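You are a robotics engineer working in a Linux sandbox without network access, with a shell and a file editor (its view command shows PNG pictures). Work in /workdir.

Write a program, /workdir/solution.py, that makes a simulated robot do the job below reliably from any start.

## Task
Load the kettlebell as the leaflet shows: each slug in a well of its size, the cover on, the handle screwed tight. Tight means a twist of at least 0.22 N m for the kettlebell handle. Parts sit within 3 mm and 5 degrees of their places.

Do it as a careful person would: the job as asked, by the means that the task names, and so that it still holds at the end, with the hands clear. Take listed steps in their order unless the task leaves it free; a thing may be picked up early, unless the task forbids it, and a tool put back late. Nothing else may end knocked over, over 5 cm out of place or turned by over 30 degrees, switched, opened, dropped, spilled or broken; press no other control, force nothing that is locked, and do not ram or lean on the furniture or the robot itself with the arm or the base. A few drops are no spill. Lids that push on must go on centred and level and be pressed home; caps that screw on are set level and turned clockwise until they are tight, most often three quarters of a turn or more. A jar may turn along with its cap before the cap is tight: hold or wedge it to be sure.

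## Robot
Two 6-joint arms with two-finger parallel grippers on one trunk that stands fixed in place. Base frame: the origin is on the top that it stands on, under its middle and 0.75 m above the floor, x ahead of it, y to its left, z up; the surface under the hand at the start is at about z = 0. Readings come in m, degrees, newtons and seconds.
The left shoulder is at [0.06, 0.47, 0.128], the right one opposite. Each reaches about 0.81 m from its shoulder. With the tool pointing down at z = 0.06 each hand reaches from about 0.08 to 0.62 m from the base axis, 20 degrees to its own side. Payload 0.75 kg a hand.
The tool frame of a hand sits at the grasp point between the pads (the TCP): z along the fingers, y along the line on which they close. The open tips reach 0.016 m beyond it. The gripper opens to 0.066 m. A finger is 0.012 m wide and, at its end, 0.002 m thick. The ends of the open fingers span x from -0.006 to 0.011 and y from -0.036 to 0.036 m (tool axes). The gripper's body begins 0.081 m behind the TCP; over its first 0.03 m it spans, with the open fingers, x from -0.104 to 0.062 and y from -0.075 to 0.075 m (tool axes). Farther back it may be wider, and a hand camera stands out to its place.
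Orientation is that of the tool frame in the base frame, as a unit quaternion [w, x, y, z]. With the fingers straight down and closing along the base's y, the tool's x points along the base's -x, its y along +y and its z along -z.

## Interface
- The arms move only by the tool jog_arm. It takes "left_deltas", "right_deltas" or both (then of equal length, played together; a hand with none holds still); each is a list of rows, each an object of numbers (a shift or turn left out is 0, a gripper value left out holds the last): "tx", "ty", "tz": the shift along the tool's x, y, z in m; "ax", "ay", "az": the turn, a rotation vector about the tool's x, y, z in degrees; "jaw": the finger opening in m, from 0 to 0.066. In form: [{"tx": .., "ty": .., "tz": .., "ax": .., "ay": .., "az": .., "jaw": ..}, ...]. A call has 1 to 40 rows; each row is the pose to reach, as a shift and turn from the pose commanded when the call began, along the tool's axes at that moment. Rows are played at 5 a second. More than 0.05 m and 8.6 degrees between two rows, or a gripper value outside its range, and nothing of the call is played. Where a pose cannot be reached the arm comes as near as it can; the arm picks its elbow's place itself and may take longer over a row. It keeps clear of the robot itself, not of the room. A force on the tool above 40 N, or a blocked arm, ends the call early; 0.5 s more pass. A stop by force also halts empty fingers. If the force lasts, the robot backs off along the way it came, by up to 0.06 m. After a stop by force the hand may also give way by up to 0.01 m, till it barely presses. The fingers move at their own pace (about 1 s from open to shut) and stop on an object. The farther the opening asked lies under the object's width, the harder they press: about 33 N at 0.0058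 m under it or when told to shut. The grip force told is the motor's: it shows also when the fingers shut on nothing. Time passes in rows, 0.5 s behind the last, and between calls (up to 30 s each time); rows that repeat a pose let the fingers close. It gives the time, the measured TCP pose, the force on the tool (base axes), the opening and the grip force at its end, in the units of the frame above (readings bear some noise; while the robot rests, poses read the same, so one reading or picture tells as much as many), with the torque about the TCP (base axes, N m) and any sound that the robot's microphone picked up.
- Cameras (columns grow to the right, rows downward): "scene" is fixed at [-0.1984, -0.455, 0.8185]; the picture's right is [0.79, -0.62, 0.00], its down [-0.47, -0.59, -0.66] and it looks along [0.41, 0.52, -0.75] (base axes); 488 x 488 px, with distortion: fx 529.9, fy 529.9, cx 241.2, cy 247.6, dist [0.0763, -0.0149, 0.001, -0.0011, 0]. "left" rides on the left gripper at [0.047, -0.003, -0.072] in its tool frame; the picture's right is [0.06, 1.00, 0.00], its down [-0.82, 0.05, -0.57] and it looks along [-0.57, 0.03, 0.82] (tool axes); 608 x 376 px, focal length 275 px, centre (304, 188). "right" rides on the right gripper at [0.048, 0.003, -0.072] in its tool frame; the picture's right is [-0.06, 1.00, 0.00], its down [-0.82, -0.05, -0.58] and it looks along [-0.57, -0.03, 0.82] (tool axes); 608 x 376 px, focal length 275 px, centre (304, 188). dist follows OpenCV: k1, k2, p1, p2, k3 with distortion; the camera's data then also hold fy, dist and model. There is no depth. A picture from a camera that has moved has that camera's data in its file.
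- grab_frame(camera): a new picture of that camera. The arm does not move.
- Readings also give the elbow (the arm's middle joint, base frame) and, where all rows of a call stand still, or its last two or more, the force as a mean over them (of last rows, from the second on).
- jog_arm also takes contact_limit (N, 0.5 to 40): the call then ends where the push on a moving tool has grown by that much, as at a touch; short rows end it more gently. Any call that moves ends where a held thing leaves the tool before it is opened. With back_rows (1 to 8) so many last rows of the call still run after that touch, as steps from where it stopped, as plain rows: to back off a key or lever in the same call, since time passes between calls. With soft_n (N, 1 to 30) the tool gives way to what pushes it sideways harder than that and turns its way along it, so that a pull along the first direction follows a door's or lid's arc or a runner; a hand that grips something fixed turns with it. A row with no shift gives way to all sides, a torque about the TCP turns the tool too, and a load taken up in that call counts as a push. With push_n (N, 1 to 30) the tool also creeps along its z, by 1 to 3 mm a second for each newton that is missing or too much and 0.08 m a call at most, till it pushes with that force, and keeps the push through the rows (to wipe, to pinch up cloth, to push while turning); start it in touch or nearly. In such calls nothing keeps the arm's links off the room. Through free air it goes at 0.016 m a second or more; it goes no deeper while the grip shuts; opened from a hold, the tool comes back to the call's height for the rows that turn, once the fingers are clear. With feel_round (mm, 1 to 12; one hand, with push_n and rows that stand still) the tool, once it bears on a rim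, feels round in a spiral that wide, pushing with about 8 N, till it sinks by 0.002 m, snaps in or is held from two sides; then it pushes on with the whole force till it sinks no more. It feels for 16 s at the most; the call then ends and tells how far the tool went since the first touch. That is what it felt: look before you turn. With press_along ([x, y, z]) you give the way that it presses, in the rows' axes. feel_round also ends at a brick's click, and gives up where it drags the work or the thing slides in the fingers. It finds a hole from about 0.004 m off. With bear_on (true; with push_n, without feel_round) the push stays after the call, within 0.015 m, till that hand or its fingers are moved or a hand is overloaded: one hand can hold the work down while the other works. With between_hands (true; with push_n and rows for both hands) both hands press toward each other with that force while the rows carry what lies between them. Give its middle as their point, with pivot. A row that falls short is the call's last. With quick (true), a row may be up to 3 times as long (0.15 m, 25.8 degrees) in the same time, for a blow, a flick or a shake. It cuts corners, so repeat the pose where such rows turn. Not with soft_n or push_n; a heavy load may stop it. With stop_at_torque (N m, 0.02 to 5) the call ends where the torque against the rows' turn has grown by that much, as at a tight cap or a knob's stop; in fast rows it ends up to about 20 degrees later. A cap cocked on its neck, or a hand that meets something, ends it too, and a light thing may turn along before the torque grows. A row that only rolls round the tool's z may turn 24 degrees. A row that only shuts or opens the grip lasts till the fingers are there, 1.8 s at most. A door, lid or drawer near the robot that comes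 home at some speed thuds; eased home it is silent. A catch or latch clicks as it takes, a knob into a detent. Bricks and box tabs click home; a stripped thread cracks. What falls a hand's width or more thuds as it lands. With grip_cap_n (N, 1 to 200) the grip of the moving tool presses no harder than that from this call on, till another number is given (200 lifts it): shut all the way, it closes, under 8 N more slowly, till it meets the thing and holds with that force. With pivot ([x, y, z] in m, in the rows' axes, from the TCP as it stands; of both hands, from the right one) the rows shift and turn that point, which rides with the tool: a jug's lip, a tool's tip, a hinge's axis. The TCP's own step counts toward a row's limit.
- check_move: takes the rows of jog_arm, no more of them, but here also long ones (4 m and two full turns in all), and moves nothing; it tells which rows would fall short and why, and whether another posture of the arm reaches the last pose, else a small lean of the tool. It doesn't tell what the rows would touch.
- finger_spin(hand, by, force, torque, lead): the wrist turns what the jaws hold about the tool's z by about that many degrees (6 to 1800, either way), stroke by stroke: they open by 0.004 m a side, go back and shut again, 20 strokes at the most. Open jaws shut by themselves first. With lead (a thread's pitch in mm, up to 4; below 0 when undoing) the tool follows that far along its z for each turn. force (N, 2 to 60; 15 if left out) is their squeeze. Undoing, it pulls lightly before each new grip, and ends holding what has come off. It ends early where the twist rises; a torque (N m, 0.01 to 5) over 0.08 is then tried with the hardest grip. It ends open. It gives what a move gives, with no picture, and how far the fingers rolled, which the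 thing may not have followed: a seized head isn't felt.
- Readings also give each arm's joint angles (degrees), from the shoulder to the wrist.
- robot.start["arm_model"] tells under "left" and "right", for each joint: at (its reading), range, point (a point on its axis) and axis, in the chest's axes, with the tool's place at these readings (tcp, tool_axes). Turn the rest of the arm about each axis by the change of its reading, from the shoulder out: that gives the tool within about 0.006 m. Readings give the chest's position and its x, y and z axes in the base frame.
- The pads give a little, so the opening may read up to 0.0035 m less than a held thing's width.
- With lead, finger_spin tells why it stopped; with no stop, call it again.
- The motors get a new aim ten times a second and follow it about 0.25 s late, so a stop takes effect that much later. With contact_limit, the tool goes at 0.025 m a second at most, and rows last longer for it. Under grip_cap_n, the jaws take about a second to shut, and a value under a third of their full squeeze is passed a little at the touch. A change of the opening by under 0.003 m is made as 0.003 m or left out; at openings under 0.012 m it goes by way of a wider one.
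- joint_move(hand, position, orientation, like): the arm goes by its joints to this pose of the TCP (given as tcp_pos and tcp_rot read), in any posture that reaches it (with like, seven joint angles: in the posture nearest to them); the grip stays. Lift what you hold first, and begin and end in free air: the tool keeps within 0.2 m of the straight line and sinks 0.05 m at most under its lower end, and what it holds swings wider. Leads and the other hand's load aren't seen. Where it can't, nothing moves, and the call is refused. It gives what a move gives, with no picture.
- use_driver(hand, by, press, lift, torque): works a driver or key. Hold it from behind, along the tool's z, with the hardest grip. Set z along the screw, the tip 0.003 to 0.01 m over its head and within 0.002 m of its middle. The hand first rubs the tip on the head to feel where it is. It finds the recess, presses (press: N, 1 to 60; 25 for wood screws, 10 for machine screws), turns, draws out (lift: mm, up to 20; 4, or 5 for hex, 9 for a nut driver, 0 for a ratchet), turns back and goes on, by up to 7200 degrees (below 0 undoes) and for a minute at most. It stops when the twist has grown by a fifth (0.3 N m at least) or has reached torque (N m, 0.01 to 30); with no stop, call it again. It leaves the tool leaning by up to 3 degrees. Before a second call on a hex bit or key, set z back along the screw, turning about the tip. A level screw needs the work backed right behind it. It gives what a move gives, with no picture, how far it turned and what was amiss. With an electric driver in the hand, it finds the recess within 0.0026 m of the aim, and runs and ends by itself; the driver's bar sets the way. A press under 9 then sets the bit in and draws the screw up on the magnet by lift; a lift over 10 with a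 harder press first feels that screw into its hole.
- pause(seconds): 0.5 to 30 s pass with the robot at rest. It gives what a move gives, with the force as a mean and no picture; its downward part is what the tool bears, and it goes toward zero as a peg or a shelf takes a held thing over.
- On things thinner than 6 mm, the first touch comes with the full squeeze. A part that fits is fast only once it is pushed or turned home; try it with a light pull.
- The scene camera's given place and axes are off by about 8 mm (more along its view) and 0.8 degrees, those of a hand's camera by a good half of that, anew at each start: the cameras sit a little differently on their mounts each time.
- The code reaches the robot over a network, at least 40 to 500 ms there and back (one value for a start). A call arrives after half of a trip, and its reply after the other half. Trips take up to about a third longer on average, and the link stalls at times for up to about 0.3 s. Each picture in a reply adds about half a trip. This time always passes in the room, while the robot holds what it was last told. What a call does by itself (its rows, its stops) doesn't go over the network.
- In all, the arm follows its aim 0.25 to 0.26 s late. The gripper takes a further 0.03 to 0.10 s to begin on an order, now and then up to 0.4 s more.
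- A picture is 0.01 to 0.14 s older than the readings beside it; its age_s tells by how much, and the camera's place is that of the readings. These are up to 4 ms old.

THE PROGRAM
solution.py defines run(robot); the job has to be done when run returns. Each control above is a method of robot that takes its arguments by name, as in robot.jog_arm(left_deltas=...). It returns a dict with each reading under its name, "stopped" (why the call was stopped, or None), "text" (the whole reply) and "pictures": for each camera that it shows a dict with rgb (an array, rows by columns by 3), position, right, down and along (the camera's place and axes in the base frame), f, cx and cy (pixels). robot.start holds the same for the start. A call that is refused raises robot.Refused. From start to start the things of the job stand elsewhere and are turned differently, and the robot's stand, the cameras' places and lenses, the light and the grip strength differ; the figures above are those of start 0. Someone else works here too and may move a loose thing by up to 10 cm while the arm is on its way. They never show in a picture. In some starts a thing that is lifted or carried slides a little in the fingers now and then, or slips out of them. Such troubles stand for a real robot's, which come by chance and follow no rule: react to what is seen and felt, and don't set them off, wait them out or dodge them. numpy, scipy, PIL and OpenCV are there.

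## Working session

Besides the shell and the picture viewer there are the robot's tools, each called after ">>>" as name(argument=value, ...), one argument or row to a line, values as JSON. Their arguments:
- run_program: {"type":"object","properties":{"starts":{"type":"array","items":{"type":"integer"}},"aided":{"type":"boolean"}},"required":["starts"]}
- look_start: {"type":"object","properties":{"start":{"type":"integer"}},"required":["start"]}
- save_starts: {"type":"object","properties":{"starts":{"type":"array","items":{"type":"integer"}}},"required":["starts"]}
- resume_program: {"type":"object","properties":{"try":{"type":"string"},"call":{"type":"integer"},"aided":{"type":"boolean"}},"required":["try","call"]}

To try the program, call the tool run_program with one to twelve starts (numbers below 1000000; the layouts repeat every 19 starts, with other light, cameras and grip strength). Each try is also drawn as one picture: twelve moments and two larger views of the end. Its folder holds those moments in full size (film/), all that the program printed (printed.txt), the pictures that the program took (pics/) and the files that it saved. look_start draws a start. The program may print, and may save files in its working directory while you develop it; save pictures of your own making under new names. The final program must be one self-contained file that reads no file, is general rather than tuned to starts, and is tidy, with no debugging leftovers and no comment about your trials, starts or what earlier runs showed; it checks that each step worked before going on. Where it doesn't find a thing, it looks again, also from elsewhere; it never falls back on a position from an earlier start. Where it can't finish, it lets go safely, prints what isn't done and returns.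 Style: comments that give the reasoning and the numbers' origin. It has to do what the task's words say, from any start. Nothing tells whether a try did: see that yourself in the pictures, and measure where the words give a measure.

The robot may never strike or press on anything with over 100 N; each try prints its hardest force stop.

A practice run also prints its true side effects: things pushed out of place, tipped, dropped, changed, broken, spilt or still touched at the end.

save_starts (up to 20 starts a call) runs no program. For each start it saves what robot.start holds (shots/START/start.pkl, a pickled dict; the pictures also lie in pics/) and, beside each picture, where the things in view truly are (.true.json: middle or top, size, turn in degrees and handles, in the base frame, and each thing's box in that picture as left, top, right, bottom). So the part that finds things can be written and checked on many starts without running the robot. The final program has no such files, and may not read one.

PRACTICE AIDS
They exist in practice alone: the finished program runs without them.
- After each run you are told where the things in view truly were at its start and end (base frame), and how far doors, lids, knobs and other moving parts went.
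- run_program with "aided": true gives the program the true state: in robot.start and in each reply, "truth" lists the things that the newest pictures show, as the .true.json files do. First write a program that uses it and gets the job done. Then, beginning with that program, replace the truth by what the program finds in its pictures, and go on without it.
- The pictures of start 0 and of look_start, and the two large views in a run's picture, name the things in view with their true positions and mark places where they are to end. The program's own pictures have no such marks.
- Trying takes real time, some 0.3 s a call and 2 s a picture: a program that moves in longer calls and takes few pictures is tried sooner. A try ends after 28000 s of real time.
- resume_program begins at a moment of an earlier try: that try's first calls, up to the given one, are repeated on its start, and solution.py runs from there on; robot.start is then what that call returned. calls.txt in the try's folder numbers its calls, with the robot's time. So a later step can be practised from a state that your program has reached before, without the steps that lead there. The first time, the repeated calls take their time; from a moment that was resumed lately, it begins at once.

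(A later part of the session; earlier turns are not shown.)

```bash
cd /workdir && cat src/55_parts.py src/60_arm.py
```

```text
# ---------------------------------------------------------------- finding the loose parts

UNSEEN, DARK, TEAL, GREY, WOOD, BRASS, RED = COLOURS = range(7)


def board_colour(board, views):
    """The board is neutral grey, so its colour tells a camera's cast and brightness."""
    x, y = combinations(*np.linspace(-0.9 * Board.HALF, 0.9 * Board.HALF, 20).T)
    pixels = [view.project(board.pose @ np.c_[x, y, 0 * x])[0] for view in views]
    return np.median(np.vstack([v.rgb[v.cells(p[v.shows(p)])] for v, p in zip(views, pixels)]), axis=0)


def colour_map(view):
    """Each pixel's class. Warmth is about -0.5 on teal, 0 on grey, 0.27 on wood, 0.8 on brass."""
    red, green, blue = np.moveaxis(view.rgb / view.arm.grey, -1, 0)
    warmth = (red - blue) / (red + blue + 0.1)
    # Closing bridges the pale streak of a highlight.
    brass = cv2.morphologyEx(np.uint8(warmth > 0.44), cv2.MORPH_CLOSE, np.ones((7, 7))) > 0
    reddish = (warmth > 0.2) & (green - blue < 0.25 * (red - blue))
    return np.select([view.hidden, warmth < -0.2, reddish, brass & (red > 0.25), red < 0.5, warmth < 0.16],
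                     [UNSEEN, TEAL, RED, BRASS, DARK, GREY], WOOD)


def edge_maps(view, count=8):
    """For each direction, where an edge that faces that way lies within two pixels."""
    dx, dy = (cv2.Sobel(view.rgb, -1, *order, scale=1 / 8) for order in ((1, 0), (0, 1)))
    slopes = np.array([norm(dx * np.cos(angle) + dy * np.sin(angle)) for angle in circle(count) / 2], np.float32)
    strong = np.clip(slopes / Edges.FAINTEST - 1, 0, 2) / 2 * (slopes > 0.93 * slopes.max(0))
    return np.array([cv2.dilate(layer, np.ones((5, 5), np.uint8)) for layer in strong])


class Finder:
    """Proposes poses from the colours that many views show at each place, and tests them on the edges."""

    CELL = 4 * MM
    ENOUGH = 0.42  # share of an outline that must lie on edges

    def __init__(self, views, board, solids, effort=1):
        self.views, self.board, self.solids = views, board, list(solids)
        self.effort = effort  # multiplies the number of poses that are tested
        self.low = np.r_[AREA[0], 0]
        axes = (np.arange(low, high, self.CELL) for low, high in zip(self.low, np.r_[AREA[1], 0.13]))
        self.places = np.stack(np.meshgrid(*axes, indexing="ij"), -1)
        votes = np.zeros((self.places[..., 0].size, len(COLOURS)), np.float32)
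        self.colours = [colour_map(view) for view in views]
        for view, colours in zip(views, self.colours):
            pixels, depth = view.project(self.places.reshape(-1, 3))
            shown = np.flatnonzero(view.shows(pixels))
            votes[shown, colours[view.cells(pixels[shown])]] += self.weight(depth[shown])
        self.votes = votes.reshape(self.places.shape[:3] + (-1,))
        self.edges = [edge_maps(view) for view in views]

    @staticmethod
    def weight(depth):
        return np.minimum(0.3 / depth, 1) ** 2

    def share(self, colour, hiding=()):
        """For each cell, the colour's share of the views in which nothing hides the cell."""
        return self.votes[..., colour] / (np.delete(self.votes, hiding, -1).sum(-1) + 0.2)

    def lookup(self, volume, poses, points):
        """The volume's mean at these points of a thing, for each of its poses."""
        cells = (poses[:, None] @ points - self.low) / self.CELL
        return map_coordinates(volume, np.moveaxis(cells, -1, 0), order=1, mode="nearest").mean(-1)

    def open_places(self, mask, stride=1):
        places = self.places[::stride, ::stride, ::stride][mask[::stride, ::stride, ::stride]]
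        return places[self.gap(places) > 4 * MM]

    def gap(self, points):
        return np.min([solid.distance(points, exact=0.02) for solid in self.solids], axis=0)

    def tested(self, thing, poses, score, count, apart):
        """Fitted copies of the thing, each with its merit, from the best poses that differ."""
        results, scores = [], score(poses)
        marks = poses[:, None] @ scaled([-0.4, 0.4], thing.reach * Z)
        nudges = np.random.default_rng(0).normal(size=(200, 6)) * np.linspace(0, 1, 200)[:, None] ** 0.5
        for _ in range(count * self.effort):
            if not len(scores) or scores.max() < 0.25:
                break
            trial = thing.at(poses[scores.argmax()])
            scores = np.where(norm(marks - marks[scores.argmax()]).max(-1) < apart, 0, scores)
            # The grid is coarse; climbing the score first gets the edge fit near enough.
            for size in (1, 0.7, 0.5, 0.3):
                steps = size * nudges * thing.play(6, 3)
                trial.pose = trial.pose.stepped(steps[np.argsort(-score(trial.pose.stepped(steps)))[:8]].mean(0))
            views = nearest_views(self.views, trial.pose.p, 8)
            results.append((merit(fit({trial: trial.play(8, 4)}, views, trial.spans, solids=self.solids)), trial))
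        return results

    def take(self, results, wanted):
        """The best results that don't overlap anything; from now on they count as solids."""
        taken = []
        for share, thing in sorted(results, key=lambda result: -result[0]):
            overlap = (thing.balls[:, 3] - self.gap(thing.pose @ thing.balls[:, :3])).max()
            if len(taken) < wanted and share > self.ENOUGH and overlap < 6 * MM:
                thing.merit = share  # dev
                taken.append(thing)
                self.solids.append(thing)
        return taken

    def body(self, whole):
        """The pose of the body with all that is on it: nothing else is teal so high up."""
        teal = self.share(TEAL, [DARK])
        poses = Pose(p=self.places[:, :, 0].reshape(-1, 3) + Body.HEIGHT * Z)
        inner, outer = (np.vstack([(r + grown) * heading(circle(12)) + z * Z for r, z in Body.PROFILE[[4, 6]]])
                        for grown in (-6 * MM, 6 * MM))
        place = poses.p[np.argmax(self.lookup(teal, poses, inner) - self.lookup(teal, poses, outer))]
        views = nearest_views(self.views, place, 8)

        def fitted(pose, count):
            whole.pose = pose
            found = fit({whole: slack([0, 0, 6], [5, 5, 0])}, views[:count], (7, 4, 2, 2))
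            return merit(found), whole.pose

        rough = sorted((fitted(level(place, yaw), 3) for yaw in circle(30)), key=lambda result: -result[0])
        share, whole.pose = max((fitted(pose, 8) for _, pose in rough[:8]), key=lambda result: result[0])
        if share < self.ENOUGH:
            raise Trouble("the kettlebell's body was not found")
        log("found body", share, [r[0] for r in rough[:8]])  # dev
        self.solids.append(whole)
        return whole.pose

    def leaflet(self):
        """It stands beyond the board, where the wood ends."""
        x, y, yaw = combinations(np.arange(0.13, 0.3, 0.004), np.arange(-0.12, 0.121, 0.01), np.arange(-16, 17, 2) * DEG)
        poses = self.board.pose @ level(np.c_[x, y, 0 * x - BOARD_TOP], yaw)

        def border(inset):
            foot = scaled(np.linspace(-0.19, 0.19, 20), Y) + inset * (unit(Leaflet.TOP) if inset > 0 else X)
            rising = scaled(np.linspace(0.03, 0.3, 6), Leaflet.TOP)
            return np.vstack([foot] + [rising + side * (Leaflet.HALF_WIDTH - inset) * Y for side in (1, -1)])

        wood = self.share(WOOD)
        scores = self.lookup(wood, poses, border(-7 * MM)) - self.lookup(wood, poses, border(7 * MM))
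        leaflet = Leaflet(poses[scores.argmax()])
        fit({leaflet: slack([0, 0, 2], [4, 8, 0])}, self.views, (5, 3), solids=self.solids)
        self.solids.append(leaflet)
        return leaflet

    def cloth(self):
        """Whatever red thing lies about, as balls to keep off."""
        places = self.open_places(self.share(RED) > 0.75, 4)
        return [Balls(places, np.full(len(places), 2 * self.CELL))] if len(places) else []

    def cover(self, wanted):
        teal = self.share(TEAL, [DARK])
        middles = self.open_places(minimum_filter(teal, (11, 11, 1)) > 0.6, 2)
        leans = turn(np.vstack([0 * Z, 10 * DEG * heading(circle(8))]))
        place, lean = combinations(np.flatnonzero(middles[:, 2] < 0.05), range(len(leans)))
        poses = Pose(leans[lean], middles[place]).backed(18 * MM)
        rings = [np.vstack([r * MM * heading(circle(12)) + z * MM * Z for r, z in sizes])
                 for sizes in (((58, 4), (54, 24)), ((70, 6), (58, 38)))]

        def score(poses):
            return self.lookup(teal, poses, rings[0]) - self.lookup(teal, poses, rings[1])

        return self.take(self.tested(Cover(), poses, score, 3 * wanted, 6 * MM), wanted)

    def handle(self, wanted):
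        dark = self.share(DARK, [TEAL])
        hubs = self.open_places(minimum_filter(dark, 3) > 0.6, 2)
        place, yaw, tilt = combinations(np.flatnonzero(hubs[:, 2] < 0.05), circle(36), np.array([0, 74, 82, 90, 98, 106]) * DEG)
        poses = (level(hubs[place], yaw) @ Pose(turn(scaled(tilt, X)))).backed(Handle.HUB_TOP / 2)
        hole = np.array([[x, 0, z] for x in (-0.03, 0, 0.03) for z in (0.055, 0.075)])
        cored = gaussian_filter(dark, 1.5)  # greatest along the tube's middle

        def score(poses):
            return self.lookup(cored, poses, Handle.LOOP) - 0.5 * self.lookup(dark, poses, hole)

        return self.take(self.tested(Handle(), poses, score, 6 * wanted, 15 * MM), wanted)

    def slugs(self, metal, wanted):
        """They may stand, lie, or lean on something."""
        slug, results = Slug(metal), []
        if metal == "brass":
            colour = self.share(BRASS, [DARK, TEAL])
        else:  # on the table, steel mirrors the wood
            colour = self.share(GREY, [DARK, TEAL]) + 0.5 * self.share(WOOD, [DARK, TEAL])
        inside = np.vstack([0.7 * slug.radius * heading(circle(4)) + z * Z for z in (-0.03, 0, 0.03)])

        def score(poses):
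            return self.edge_scores(slug, poses) * self.lookup(colour, poses, inside)

        for tilt, count in ((0, wanted + 3), (90, wanted + 3), (78, 2), (63, 2), (48, 2), (33, 2)) if wanted else ():
            results += self.tested(slug, self.resting(slug, tilt * DEG, colour), score, count, 12 * MM)
        return self.take(results, wanted)

    def resting(self, slug, tilt, colour):
        """Poses of this tilt, on the board or the table, at which the colour is right."""
        height = slug.HALF * np.cos(tilt) + slug.radius * np.sin(tilt)
        places = self.places[:, :, 0].reshape(-1, 3) + height * Z
        places = np.vstack([places, places + BOARD_TOP * Z])
        places = places[self.lookup(colour, Pose(p=places), scaled([0, slug.HALF * np.cos(tilt)], Z)) > 0.56]
        places = places[self.gap(places) > slug.radius - 4 * MM]
        place, yaw = combinations(np.arange(len(places)), circle(30)[:1 if tilt == 0 else 15 if tilt > 85 * DEG else 30])
        poses = level(places[place], yaw) @ Pose(turn(tilt * Y))
        # It rests on its middle when lying or standing, else on its lower end.
        foot = poses.p - poses.axis * slug.HALF * (tilt < 85 * DEG)
        poses = poses[np.abs(poses.p[:, 2] - height - self.board.ground(foot)) < 1 * MM]
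        return poses[self.lookup(colour, poses, scaled([-0.028, -0.014, 0.014, 0.028], Z)) > 0.56]

    def edge_scores(self, slug, poses):
        """For many poses at once, how much of a slug's silhouette has an edge of the right direction."""
        total, weights = np.zeros(len(poses)), np.full(len(poses), 0.5)
        for view, colours, edges in zip(self.views, self.colours, self.edges):
            pixels, depth = view.project(poses.p)
            shown = np.flatnonzero(view.shows(pixels) & (colours[view.cells(pixels)] > TEAL))
            middle, axis = poses.p[shown], poses.axis[shown]
            sight = unit(middle - view.camera.p)
            side = unit(np.cross(axis, sight))
            ahead = np.cross(side, axis) * np.sign((axis * sight).sum(1))[:, None]
            cap = np.cross(side, sight)
            marks = [(along * axis + way * slug.radius * side, side) for along in (-0.024, 0, 0.024) for way in (1, -1)]
            marks += 2 * [(way * (slug.HALF * axis - slug.radius * ahead), cap) for way in (1, -1)]
            for offset, normal in marks:
                across = normal @ view.camera.R[:, :2]
                layer = np.round(np.arctan2(across[:, 1], across[:, 0]) / np.pi * len(edges)).astype(int) % len(edges)
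                hit = edges[(layer, *view.cells(view.project(middle + offset)[0]))]
                total[shown] += self.weight(depth[shown]) * hit / len(marks)
            weights[shown] += self.weight(depth[shown])
        return total / weights


def nearest_views(views, point, count):
    shown = [view for view in views if view.shows(view.project(point)[0])]
    return sorted(shown, key=lambda view: norm(view.camera.p - point))[:count]


# ---------------------------------------------------------------- moving an arm

class Arm:
    """One arm: its readings, the room that it takes, and its moves.

    `q` are the angles as read. Plans are made for the true tool pose, in the
    angles of a faultless arm (`angles`), and turned into readings when played.
    """

    WIDE = 66 * MM
    PARKED = np.array([5, -10, 85, 0, 100, 0]) * DEG  # ahead of its own shoulder, beside the work
    ROW = np.array([5.5 * DEG, 25 * MM])  # a row's turn and shift; the rest of the limit is for `lead`
    FRICTION = np.array([0.1, 0.8, 0.4, 0.2, 0.2, 0.2]) * DEG  # about how far a moving joint trails
    MARGIN = 25 * MM  # kept from everything in long moves, where the soft arm strays by 15 mm
    # Balls (x, y, z, radius) that cover the +y finger, y counted from its pad, and the
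    # rest of the hand: rail, camera, the bracket opposite it, and the wrist.
    FINGER = np.array([[0, 1, 13, 3], [5, 1, 13, 3], [-2, 3, 4, 5], [6, 3, 4, 5], [-4, 7, -8, 7],
                       [7, 7, -8, 7], [-7, 11, -22, 10], [8, 11, -22, 10], [-11, 20, -45, 18],
                       [11, 20, -45, 18]]) * MM
    HAND = np.array([[x, y, -77, 26] for x in (-18, 18) for y in (-45, -15, 15, 45)]
                    + [[50, 0, -80, 23], [-83, 0, -118, 38], [-45, 0, -130, 34],
                       [0, 0, -120, 45], [0, 0, -160, 48], [0, 0, -200, 55]]) * MM

    def __init__(self, robot, side):
        self.robot, self.side = robot, side
        self.links = Linkage(robot.start["arm_model"][side], np.array(robot.start["chest position"]))
        self.note(robot.start)
        self.given_mount = self.mount = self.read.inverse() @ camera_pose(robot.start["pictures"][side])
        self.lead = np.zeros(6)  # how far the command is ahead of each joint
        self.load = self.grip = None  # what it holds, and that thing's pose in the tool frame
        self.source = None  # the tool pose at which it took the load

    def note(self, reply):
        def reading(name):
            return np.array(reply[f"{self.side}_{name}"], float)

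        self.reply = reply
        self.read = Pose(Rotation.from_quat(np.roll(reading("tcp_rot"), -1)).as_matrix(), reading("tcp_pos"))
        self.q = self.links.angles(self.read)
        self.opening = float(reading("opening"))
        self.force, self.torque = reading("ft_force"), reading("wrist_torque")

    @property
    def tool(self):
        return self.links.true_pose(self.q)

    @property
    def angles(self):
        return self.links.angles(self.tool)

    def picture(self):
        view = View(self, self.robot.grab_frame(camera=self.side)["pictures"][self.side], self.opening)
        view.mask_fingers()
        return view

    # ---- room

    def balls(self, angles, opening, load=None, grip=None):
        """Middles (..., n, 3) and radii (n) of the balls that cover hand, forearm and load."""
        finger = self.FINGER + [0, opening / 2, 0, 0]
        riding = np.vstack([finger, finger * [1, -1, 1, 1], self.HAND])
        if load:
            riding = np.vstack([riding, np.c_[grip @ load.balls[:, :3], load.balls[:, 3]]])
        R, elbow, wrist, tcp = self.links.frames(angles)
        middles = [riding[:, :3] @ np.swapaxes(R, -1, -2) + tcp[..., None, :], np.linspace(wrist, elbow, 6, axis=-2)]
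        return np.concatenate(middles, -2), np.r_[riding[:, 3], np.full(6, 55 * MM)]

    def as_obstacle(self):
        return Balls(*self.balls(self.angles, self.opening, self.load, self.grip))

    def gaps(self, angles, obstacles, opening, load=None, grip=None, bulk=0.0):
        """The gap to each obstacle (last axis) at these angles; `bulk` pads all but the fingers."""
        middles, radii = self.balls(angles, opening, load, grip)
        radii[2 * len(self.FINGER):] += bulk
        return np.stack([(thing.distance(middles, exact=0.09) - radii).min(-1) for thing in obstacles], -1)

    def route(self, goal, obstacles):
        """Angles along a free way to the goal's: the direct one, bowed up and inward as needed; or None."""
        links, start = self.links, self.angles
        time = np.linspace(0, 1, 61)
        share = (1 - np.cos(np.pi * np.clip(1.2 * time - 0.1, 0, 1))) / 2
        bow = np.sin(np.pi / 2 * np.minimum(1, 4 * np.minimum(time, 1 - time)))[:, None]
        direct = start + scaled(share, goal - start)
        poses = links.forward(direct)
        # A load is kept from swinging out, since its weight would turn it between the pads.
        up = Pose(poses.R) @ (scaled(1 - share, poses.R[0, 2]) + scaled(share, poses.R[-1, 2]))
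        steady = Pose(swing(up, Z) @ poses.R, poses.p)
        rise, pull = (a[:, None, None] for a in combinations([0, 0.03, 0.06, 0.1, 0.15], [0, 0.04, 0.1, 0.2]))
        bows = bow * (rise * Z + pull * unit((links.shoulder - poses.p) * [1, 1, 0]))
        # Ways on which the wrist's joints just run across never meet its singular pose.
        plain = links.angles(poses.shifted(bows))
        plain[..., 3:] = direct[:, 3:]
        ways = np.clip(np.concatenate([links.angles(steady.shifted(bows)), plain]),
                       np.minimum.reduce([links.LOW, start, goal]), np.maximum.reduce([links.HIGH, start, goal]))
        gaps = self.gaps(ways, [*obstacles, Level(LOOSE_TOP - self.MARGIN)], self.opening, self.load, self.grip)
        # Near its ends a way may be as tight as they are.
        tcp = links.forward(ways).p
        wanted = np.minimum(self.MARGIN, np.minimum(*(gaps[:, [end]] + 0.3 * norm(tcp - tcp[:, [end]])[..., None]
                                                      for end in (0, -1))))
        steps = np.abs(np.diff(ways, axis=1))
        cost = steps.sum((1, 2)) + 200 * np.maximum(wanted - gaps, 0).max(1).sum(-1)
        cost[len(plain):] += 2 if self.load else 0
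        blocked = (gaps < np.minimum(wanted - 3 * MM, 8 * MM))[..., :-1].any((1, 2))
        cost[blocked | (steps.max((1, 2)) > 20 * DEG)] = np.inf
        return ways[cost.argmin()] if np.isfinite(cost.min()) else None

    # ---- moves

    def play(self, readings, jaw=None, **options):
        """Drive through these readings, a row each; returns why the robot stopped early, or None."""
        origin, last = self.links.forward(self.q + self.lead), self.q
        for first in range(0, len(readings), 40):
            commands = []
            for q in readings[first:first + 40]:
                # A joint that reverses first has to be led through its friction, else the
                # joints set off at different times and the tool swerves.
                self.lead = np.clip(self.lead + 2 * (q - last), -self.FRICTION, self.FRICTION)
                commands.append(q + self.lead)
                last = q
            poses = self.links.forward(np.array(commands))
            steps = origin.step_to(poses) / [DEG, DEG, DEG, 1, 1, 1]
            rows = [dict(zip(("ax", "ay", "az", "tx", "ty", "tz"), step)) for step in steps.tolist()]
            if jaw is not None:
                rows[0]["jaw"] = float(min(jaw, self.WIDE))
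            far = np.abs(last - self.q) > 4 * DEG
            self.note(self.robot.jog_arm(**{f"{self.side}_deltas": rows}, **options))
            origin = poses[-1]
            if self.reply["stopped"]:
                self.lead = np.zeros(6)
                break
            # What a short move leaves over is held by friction; after a long one it is sag.
            self.lead = np.where(far, self.lead, np.clip(commands[-1] - self.q, -self.FRICTION, self.FRICTION))
        if self.load:
            self.load.pose = self.tool @ self.grip
        return self.reply["stopped"]

    def follow(self, poses, pace):
        """Take the tool along a dense line of true poses that begins where it is."""
        steps = poses[:-1].step_to(poses[1:])
        length = np.r_[0, np.cumsum((norm(steps.reshape(-1, 2, 3)) / self.ROW).max(-1) / pace + 1e-6)]
        marks = np.linspace(0, length[-1], int(length[-1]) + 2)[1:]
        readings = self.links.angles_for(poses)
        if np.abs(np.diff(readings, axis=0)).max() > 45 * DEG:
            raise Trouble(f"the {self.side} wrist would have to flip")
        stop = self.play(np.column_stack([np.interp(marks, length, joint) for joint in readings.T]))
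        if self.load and not self.holds():
            raise Trouble(f"the {self.load.name} slipped out of the fingers")
        if stop:
            raise Trouble(f"the {self.side} arm was stopped: {stop}")

    def line(self, goal, pace):
        self.follow(self.tool.stepped(np.linspace(0, self.tool.step_to(goal), 12)), pace)

    def stay(self, rows=1, **options):
        return self.play(np.tile(self.q, (rows, 1)), **options)

    def roll(self, angle, step=23 * DEG, **options):
        """Turn the last joint alone, clockwise as seen from the wrist."""
        angles = np.linspace(0, angle, int(abs(angle) / step) + 2)[1:]
        return self.play(self.q + scaled(angles * self.links.sense, np.eye(6)[5]), **options)

    def travel(self, goal, obstacles):
        way = self.route(goal, obstacles)
        if way is None:
            raise Trouble(f"the {self.side} arm has no free way")
        self.follow(self.links.forward(way), 0.7 if self.load else 1.0)

    def open(self, opening=WIDE):
        if abs(self.opening - opening) > 3 * MM:
            self.stay(jaw=opening)

    def creep(self, goal, way, across, tries=7):
        """Close in on the goal along `way`, until the TCP is there and this near to that line.

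        Reversing the shoulder through its friction may overshoot by 10 mm. So the
        first step, which may do that, stays as far short, and no step backs up.
        """
        short, owed = 10 * MM, 0.0
        for _ in range(tries):
            miss = goal.p - self.tool.p
            ahead = miss @ way
            log("   creep", miss / MM, norm(goal.step_to(self.tool)[:3]) / DEG, self.force, owed / MM)  # dev
            if ahead < 1.5 * MM and norm(miss - ahead * way) < across:
                break
            aim = goal.shifted(-min(max(ahead / 4, short), ahead) * way)
            self.line(aim, 0.3)
            # Each millimetre that the arm stays behind adds about a newton to its push.
            short, owed = 0.0, owed + (aim.p - self.tool.p) @ way
            if owed > 20 * MM:
                raise Trouble(f"something is in the way of the {self.side} hand")

    def holds(self):
        """Whether the load is still between the fingers; their pads give by up to 3.5 mm."""
        return self.load is not None and abs(self.opening - self.load.width) < 7 * MM

    def holding_at(self, goal):
        """The tool pose that gives the load this place and this side up, by the least turn."""
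        axes = self.load.pose.R
        return Pose(swing(axes @ goal.R[2], Z) @ axes, goal.p) @ self.grip.inverse()
```

```bash
cd /workdir && cat src/70_bench.py
```

```text
# ---------------------------------------------------------------- looking, picking and putting

Transfer = collections.namedtuple("Transfer", "cost part arm alike grip opening goal")


class Bench:
    """Both arms and what is known to be on the table."""

    # Joint angles from which a hand's camera covers its half and the middle. They keep
    # 45 mm off anything that may stand there, and vary the wrist enough to calibrate it.
    SURVEY = np.array([[15, -20, 105, 0, 90, -90], [45, 0, 85, 0, 105, -150], [85, 25, 55, -35, 90, -95],
                       [25, -5, 100, 15, 90, -75], [15, -35, 120, 40, 110, 0], [55, -30, 130, 40, 55, 25],
                       [75, -5, 100, 15, 50, 85], [45, 15, 70, 30, 75, 150]]) * DEG
    BACK = 65 * MM  # an empty hand comes and goes this far along its fingers
    LIFT = 50 * MM
    PLAY = 14 * MM  # how far the fingers open to let go
    AGREED = 0.3  # the merit of a thing in its place is 0.4 to 0.9, that of clutter 0.1 to 0.2

    def __init__(self, robot):
        self.arms = [Arm(robot, side) for side in ("left", "right")]
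        self.troubles = (Trouble, robot.Refused)
        # Until the table has been seen, keep out of wherever parts or the leaflet could be.
        self.fixtures = [Level(0.14), Trunk(Pose()), Leaflet(Pose(p=0.36 * X), half_width=0.5)]
        self.body = self.board = None
        self.loose = []
        self.fitted = {}  # part -> its pose on the body
        self.chance = np.random.default_rng(0)

    def solids(self, *without):
        things = [*self.fixtures, *self.loose, *self.fitted] + ([self.body] if self.body else [])
        return [thing for thing in things if thing not in without]

    def other(self, arm):
        return self.arms[arm is self.arms[0]]

    def travel(self, arm, angles):
        arm.travel(angles, self.solids(arm.load) + [self.other(arm).as_obstacle()])

    def park(self, *arms):
        for arm in sorted(arms or self.arms, key=lambda arm: arm.q[0]):
            if np.abs(arm.angles - Arm.PARKED).max() > 5 * DEG:
                self.travel(arm, Arm.PARKED)

    # ---- looking

    def survey(self, wanted):
        """Look over the whole table; find the body and the wanted parts (name -> count)."""
        views = self.overview()
        if self.body is None:
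            for arm in self.arms:
                find_mount(arm, [view for view in views if view.arm is arm])
            self.body, self.board, _ = calibrate(views)
            for arm in self.arms:
                arm.grey = board_colour(self.board, [view for view in views if view.arm is arm])
        self.find(views, wanted)
        if len(self.loose) < sum(wanted.values()):
            self.find(views + self.closer_looks(), wanted, effort=3)

    def overview(self):
        views = []
        for arm in self.arms:
            self.park(self.other(arm))
            arm.open()
            for angles in self.SURVEY:
                # With its handle on, the kettlebell may be too tall for some of them.
                if not self.body or arm.gaps(angles, self.solids(), Arm.WIDE).min() > Arm.MARGIN:
                    self.travel(arm, angles)
                    views.append(arm.picture())
        return views

    def closer_looks(self):
        """Pictures of each patch of the table, from other sides each time."""
        views = []
        for arm in self.arms:
            self.park(self.other(arm))
            for x, y in ((0.12, 0.3), (0.14, 0.08), (0.4, 0.08), (0.4, 0.3)):
                place = np.array([x, np.copysign(y, arm.links.shoulder[1]), 0.03])
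                with contextlib.suppress(Trouble):
                    views += self.look_round(arm, place + 0.05 * heading(self.chance.uniform(0, 2 * np.pi)), 50 * DEG)
        return views

    def find(self, views, wanted, effort=1):
        fixtures = [Level(0), Trunk(Pose()), self.board]
        finder = Finder(views, self.board, fixtures, effort)
        self.place_body(finder.body(Assembly(self.body, self.fitted)))
        self.fixtures = [*fixtures, finder.leaflet(), *finder.cloth()]
        self.loose = (finder.cover(wanted["cover"]) + finder.handle(wanted["handle"])
                      + finder.slugs("brass", wanted["brass slug"]) + finder.slugs("steel", wanted["steel slug"]))
        log("SURVEY", self.body.pose.p, [(t.name[:3], t.pose.p, round(t.pose.tilt / DEG), t.merit) for t in self.loose])  # dev

    def look(self, arm, points, elevation, earlier=()):
        """A picture of the points from about this elevation, and from another side than the earlier ones."""
        obstacles = self.solids() + [self.other(arm).as_obstacle()]
        middle = points.mean(0)
        azimuth, pitch, distance, roll, row = combinations(
            circle(24), elevation + np.array([0, 10, 20, 35]) * DEG, [0.2, 0.24, 0.29], circle(12), [-0.3, 0.05, 0.35])
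        sight = -(np.cos(pitch)[:, None] * heading(azimuth) + scaled(np.sin(pitch), Z))
        # The open fingers leave the picture's middle column free.
        gaze = unit(scaled(row, Y) + Z) @ arm.mount.R.T
        eyes = middle - distance[:, None] * sight
        poses = Pose(frame(sight, Z + 0.01 * X) @ turn(scaled(roll, Z)), eyes) @ Pose(frame(gaze, Y), arm.mount.p).inverse()
        angles = arm.links.angles(poses)
        cost = 3 * (pitch - elevation) + 6 * distance + 0.1 * np.abs(angles - arm.angles).sum(1)
        for view in earlier:
            cost += 2 * (heading(azimuth) @ unit((view.camera.p - middle) * [1, 1, 0])) ** 2
        usable = np.flatnonzero(arm.links.room(angles) > 3 * DEG)
        usable = usable[np.argsort(cost[usable])[:1500]]
        usable = usable[arm.gaps(angles[usable], obstacles, Arm.WIDE).min(-1) > Arm.MARGIN + 5 * MM][:60]
        cost = cost[usable] + [4 * (1 - in_sight(eyes[i], points, obstacles).mean()) for i in usable]
        for i in usable[np.argsort(cost)][::5]:
            if arm.route(angles[i], obstacles) is not None:
                log("look", arm.side, "az", azimuth[i] / DEG, "el", pitch[i] / DEG, distance[i], row[i], angles[i] / DEG)  # dev
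                self.travel(arm, angles[i])
                return arm.picture()
        raise Trouble(f"the {arm.side} camera can't get a view")

    def look_round(self, arm, middle, elevation=20 * DEG):
        """Two pictures of a place from sides at right angles, by default low enough to show a gap there."""
        points = middle + 0.07 * heading(circle(8))
        first = self.look(arm, points, elevation)
        return [first, self.look(arm, points, elevation, [first])]

    def screens(self, views, *without):
        """All that can hide something in these views, the other arm included."""
        arms = [arm for arm in self.arms if all(view.arm is not arm for view in views)]
        return self.solids(*without) + [Balls(*arm.balls(arm.angles, arm.opening)) for arm in arms]

    def refit(self, part, views, turns, shifts, spans=(14, 10, 6, 4, 3, 2)):
        """Fit one part to new pictures; returns whether it is there."""
        seen, solids = part.at(part.pose), self.screens(views, part)
        share = merit(fit({seen: seen.play(turns, shifts)}, views, spans, solids=solids))
        log("refit", part.name, share, seen.pose.p / MM, seen.pose.tilt / DEG, "moved", (seen.pose.p - part.pose.p) / MM, norm(part.pose.step_to(seen.pose)[:3]) / DEG)  # dev
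        show(views, [seen], solids)  # dev
        if share < self.AGREED:
            return False
        part.pose = seen.pose
        return True

    def refit_on_body(self, part, views, turns, shifts, spans=(10, 8, 6, 4, 3, 2, 2)):
        """Fit a part by where it appears beside the body, which cancels the errors of the camera's arm."""
        seen, whole = part.at(part.pose), Assembly(self.body, self.fitted)
        whole.parts.pop(part, None)
        solids = self.screens(views, part, *whole.parts)
        found = fit({seen: seen.play(turns, shifts)}, views, spans, fixed=[whole], solids=solids, wobble=slack(0.7, 3))
        log("on body", part.name, merit(found, seen), merit(found, whole), (seen.pose.p - self.body.pose.p) / MM, seen.pose.tilt / DEG, "moved", (seen.pose.p - part.pose.p) / MM, norm(part.pose.step_to(seen.pose)[:3]) / DEG)  # dev
        show(views, [seen, whole], solids)  # dev
        if min(merit(found, seen), merit(found, whole)) < self.AGREED:
            return False
        part.pose = seen.pose
        return True

    def follow_body(self, views, turns=2, spans=(8, 6, 4, 2, 2)):
        """Fit the body, with all that is on it, to new pictures; returns whether it is there."""
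        whole = Assembly(self.body, self.fitted)
        solids = self.screens(views, *whole.parts)
        found = fit({whole: slack([0, 0, turns], [2, 2, 0])}, views, spans, fixed=[self.board], solids=solids,
                    wobble=slack(0.3, 1.5))
        log("body", merit(found, whole), self.body.pose.step_to(whole.pose)[2] / DEG, (whole.pose.p - self.body.pose.p)[:2] / MM, [v.wobble / U for v in views[:2]])  # dev
        show(views, [whole], solids)  # dev
        if merit(found, whole) < self.AGREED:
            return False
        self.place_body(whole.pose)
        return True

    def place_body(self, pose):
        self.body.pose = pose
        for part, place in self.fitted.items():
            part.pose = pose @ place

    # ---- planning

    def plan(self, part, grips, costs, places, place_costs, rest, hover, twist=0.0):
        """The cheapest Transfer of the part to one of the places, in the pose `rest` but turned at will."""
        obstacles = self.solids(part)
        cheapest = np.argsort(place_costs)[:60]
        goals, place_costs = level(places[cheapest, None], circle(24)) @ rest, place_costs[cheapest]
        fouls = (part.shape(grips[:, None] @ Arm.HAND[:, :3]) - Arm.HAND[:, 3]).min(-1) < 6 * MM
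        grips, costs = grips[~fouls], costs[~fouls]
        best, least = None, np.inf
        for arm, alike in itertools.product(self.arms, part.alike()):
            openings = np.minimum(part.width + np.array([30, 18, 9]) * MM, Arm.WIDE)
            picks = part.pose @ alike @ grips
            by_opening = [self.awkwardness(arm, picks, self.LIFT, opening, obstacles) + 0.3 * k ** 2
                          for k, opening in enumerate(openings)]
            pick_costs = costs + np.min(by_opening, axis=0)
            for g in np.argsort(pick_costs):
                if pick_costs[g] + place_costs.min(initial=np.inf) >= least - 0.1:
                    break
                puts = goals @ grips[g]
                way = np.abs(arm.links.angles(puts) - arm.links.angles(picks[g])).sum(-1)
                total = pick_costs[g] + place_costs[:, None] + 0.1 * way
                hopeful = total < least
                total[hopeful] += self.awkwardness(arm, puts[hopeful], hover, part.width + self.PLAY, obstacles, twist)
                if total.min() < least:
                    least = total.min()
                    opening = openings[np.argmin(by_opening, axis=0)[g]]
                    goal = goals[np.unravel_index(total.argmin(), total.shape)]
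                    best = Transfer(least, part, arm, alike, grips[g], opening, goal)
        return best

    def awkwardness(self, arm, tools, rise, opening, obstacles, twist=0.0):
        """A cost for each tool pose, from how near it, its approach and its lift come to limits and things."""
        turned = Pose(turn(-twist * Z) @ tools.R, tools.p)
        stations = [tools, turned.backed(0.02), turned.backed(self.BACK), tools.shifted(rise / 2 * Z), tools.shifted(rise * Z)]
        angles = np.stack([arm.links.angles(station) for station in stations], -2)
        room = arm.links.room(angles).min(-1)
        usable = (room > 0) & (np.ptp(angles, axis=-2).max(-1) < 60 * DEG + twist)
        cost = np.full(room.shape, np.inf)
        if usable.any():
            gaps = arm.gaps(angles[usable], obstacles, opening, bulk=6 * MM).min(-2)
            tight = (np.maximum(1 - gaps / (8 * MM), 0) ** 2).sum(-1)
            cost[usable] = np.where(gaps.min(-1) > 0, 1.5 * tight + np.maximum(1 - room[usable] / (15 * DEG), 0) ** 2, np.inf)
        return cost

    def free_spots(self, part, rest):
        """Places at which the part can be left in this pose, and a cost for how crowded or far each is."""
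        x, y = combinations(np.arange(-0.2, 0.11, 0.025), np.arange(-0.35, 0.36, 0.025))
        places = self.board.pose @ np.c_[x, y, 0 * x]
        places[:, 2] = self.board.ground(places)
        middles, radii = rest @ part.balls[:, :3], part.balls[:, 3]
        extents = norm(middles[:, :2]) + radii
        others = [thing for thing in self.solids(part, self.board) if not isinstance(thing, Level)]
        room = np.min([thing.distance(places + 0.03 * Z, exact=0.2) for thing in others], axis=0) - extents.max()
        # Its underside has to be clear of the board's edge and peg; a large part may overhang a little.
        footprint = min(extents[middles[:, 2] - radii < 5 * MM].max() + 12 * MM, 64 * MM)
        flat = np.minimum(np.abs(self.board.inset(places)), norm(places - self.board.pose @ Board.PEG) - 0.01) > footprint
        costs = 20 * np.maximum(0.08 - room, 0) + 2 * norm(places - part.pose.p) + (places[:, 2] == 0)
        usable = flat & (room > 0.025) & (places[:, 0] > 0.08)
        return places[usable], costs[usable]

    # ---- picking and putting

    def pick(self, transfer):
        arm, part = transfer.arm, transfer.part
        part.pose = part.pose @ transfer.alike
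        log("PICK", part.name, part.pose.p / MM, "tilt", part.pose.tilt / DEG, "cost", transfer.cost, arm.side, "lean", 180 - (part.pose @ transfer.grip).tilt / DEG, 180 - (transfer.goal @ transfer.grip).tilt / DEG, "open", transfer.opening / MM, "to", transfer.goal.p / MM, transfer.goal.tilt / DEG)  # dev
        self.park(self.other(arm))
        self.travel(arm, arm.links.angles((part.pose @ transfer.grip).backed(self.BACK)))
        # It may have been moved while the arm was on its way.
        if not self.refit(part, [arm.picture()], 1, 1, (6, 4, 3, 2)):
            raise Trouble(f"the {part.name} is not where it was")
        target = part.pose @ transfer.grip
        arm.open(transfer.opening)
        arm.creep(target, target.axis, 1.5 * MM)
        arm.stay(jaw=0)
        log("shut", arm.opening / MM, arm.reply[arm.side + "_gripper_force"], target.step_to(arm.tool) / U)  # dev
        # The fingers draw the part into their middle.
        arm.load, arm.source = part, arm.tool.stepped(arm.tool.step_to(target) * [1, 0, 1, 0, 1, 0])
        arm.grip = arm.source.inverse() @ part.pose
        if not arm.holds():
            raise Trouble(f"the fingers missed the {part.name}")
        arm.line(target.shifted(self.LIFT * Z), 0.25)
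        log("lifted", arm.opening / MM, arm.force)  # dev

    def watcher(self, arm):
        """The arm whose camera shows this one's load: cover and handle are too large for its own."""
        return arm if isinstance(arm.load, Slug) else self.other(arm)

    def measure(self, arm, over_body=False):
        """See how the load really lies in the hand, and the body under it."""
        part, own = arm.load, self.watcher(arm) is arm
        views = [arm.picture()] if own else self.look_round(self.other(arm), part.pose.p)
        if over_body and not own:
            self.refit_on_body(part, views, 4, 3)
        self.search_grip(arm, views)
        if over_body and not (self.follow_body(views) if own else self.refit_on_body(part, views, 4, 3, (4, 3, 2, 2))):
            raise Trouble(f"the {part.name} is not over the body")
        truth(part.name, "body")  # dev
        arm.grip = arm.tool.inverse() @ part.pose

    def search_grip(self, arm, views):
        """Fit the load from many guesses, since it may have slid or swung between the pads."""
        part, pinch = arm.load, arm.tool.backed(-8 * MM)
        solids = self.screens(views, part)
        best, most = part.pose, 0.0
        for size, count, spans in ((1.3, 60, (10, 6, 4, 2, 2)), (0.25, 12, (3, 2, 2))):
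            steps = self.chance.normal(size=(count, 6)) * scaled(np.linspace(0, size, count), slack([3, 12, 3], [5, 1, 5]))
            for guess in pinch.stepped(steps) @ pinch.inverse() @ best:
                trial = part.at(guess)
                share = merit(fit({trial: trial.play(4, 3)}, views, spans, solids=solids))
                if share > most:
                    best, most = trial.pose, share
        log("grip", part.name, most, best.p / MM, best.tilt / DEG, "moved", (best.p - part.pose.p) / MM, norm(np.cross(best.axis, part.pose.axis)) / DEG)  # dev
        show(views, [part.at(best)], solids)  # dev
        if most < self.AGREED:
            raise Trouble(f"the {part.name} is not in the hand as expected")
        part.pose = best

    def put_down(self, arm, tool):
        """Lower the load to where it rests with the tool at this pose, and let go."""
        arm.creep(tool.shifted(4 * MM * Z), -Z, 3 * MM)
        arm.line(tool.shifted(-5 * MM * Z), 0.15)
        log("put", (arm.tool.p - tool.p) / MM, arm.load.pose.tilt / DEG, arm.force)  # dev
        self.release(arm)

    def release(self, arm):
        arm.stay(2, jaw=arm.opening + self.PLAY)
        arm.load = None
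        arm.line(arm.tool.backed(self.BACK), 0.3)
        arm.open()

    def move(self, transfer):
        """Take a part to another spot on the table."""
        arm, part, goal = transfer.arm, transfer.part, transfer.goal
        self.pick(transfer)
        self.travel(arm, arm.links.angles((goal @ transfer.grip).shifted(self.LIFT * Z)))
        # Only what is to stand has to be set down exactly.
        watcher = arm
        if goal.tilt < 30 * DEG:
            watcher = self.watcher(arm)
            self.measure(arm)
        tool = arm.holding_at(goal)
        self.put_down(arm, tool)
        part.pose = Pose((tool @ arm.grip).R, np.r_[part.pose.p[:2], goal.p[2]])
        if not self.refit(part, [watcher.picture()], 1 + 3 * np.abs(goal.R[2]), 3.5 - 3 * np.abs(goal.R[2])):
            raise Trouble(f"the {part.name} did not stay as it was put")
        truth(part.name)  # dev

    def clear_hands(self):
        """After a trouble: put back what is held, and draw the fingers away from everything."""
        for arm in self.arms:
            if arm.holds():
                with contextlib.suppress(*self.troubles):
                    self.put_back(arm)
            with contextlib.suppress(*self.troubles):
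                if not arm.holds():
                    arm.load = None
                    if arm.gaps(arm.angles, self.solids(), Arm.WIDE).min() < 12 * MM:
                        self.release(arm)
                    arm.open()

    def put_back(self, arm):
        part = arm.load
        if self.body.distance(part.pose.p[None], exact=1)[0] < 0.04 and part.pose.p[2] > Body.HEIGHT - 0.03:
            arm.line(arm.tool.shifted(part.CLEAR * Z), 0.2)
        self.park(self.other(arm))
        self.travel(arm, arm.links.angles(arm.source.shifted(self.LIFT * Z)))
        self.put_down(arm, arm.source)
```

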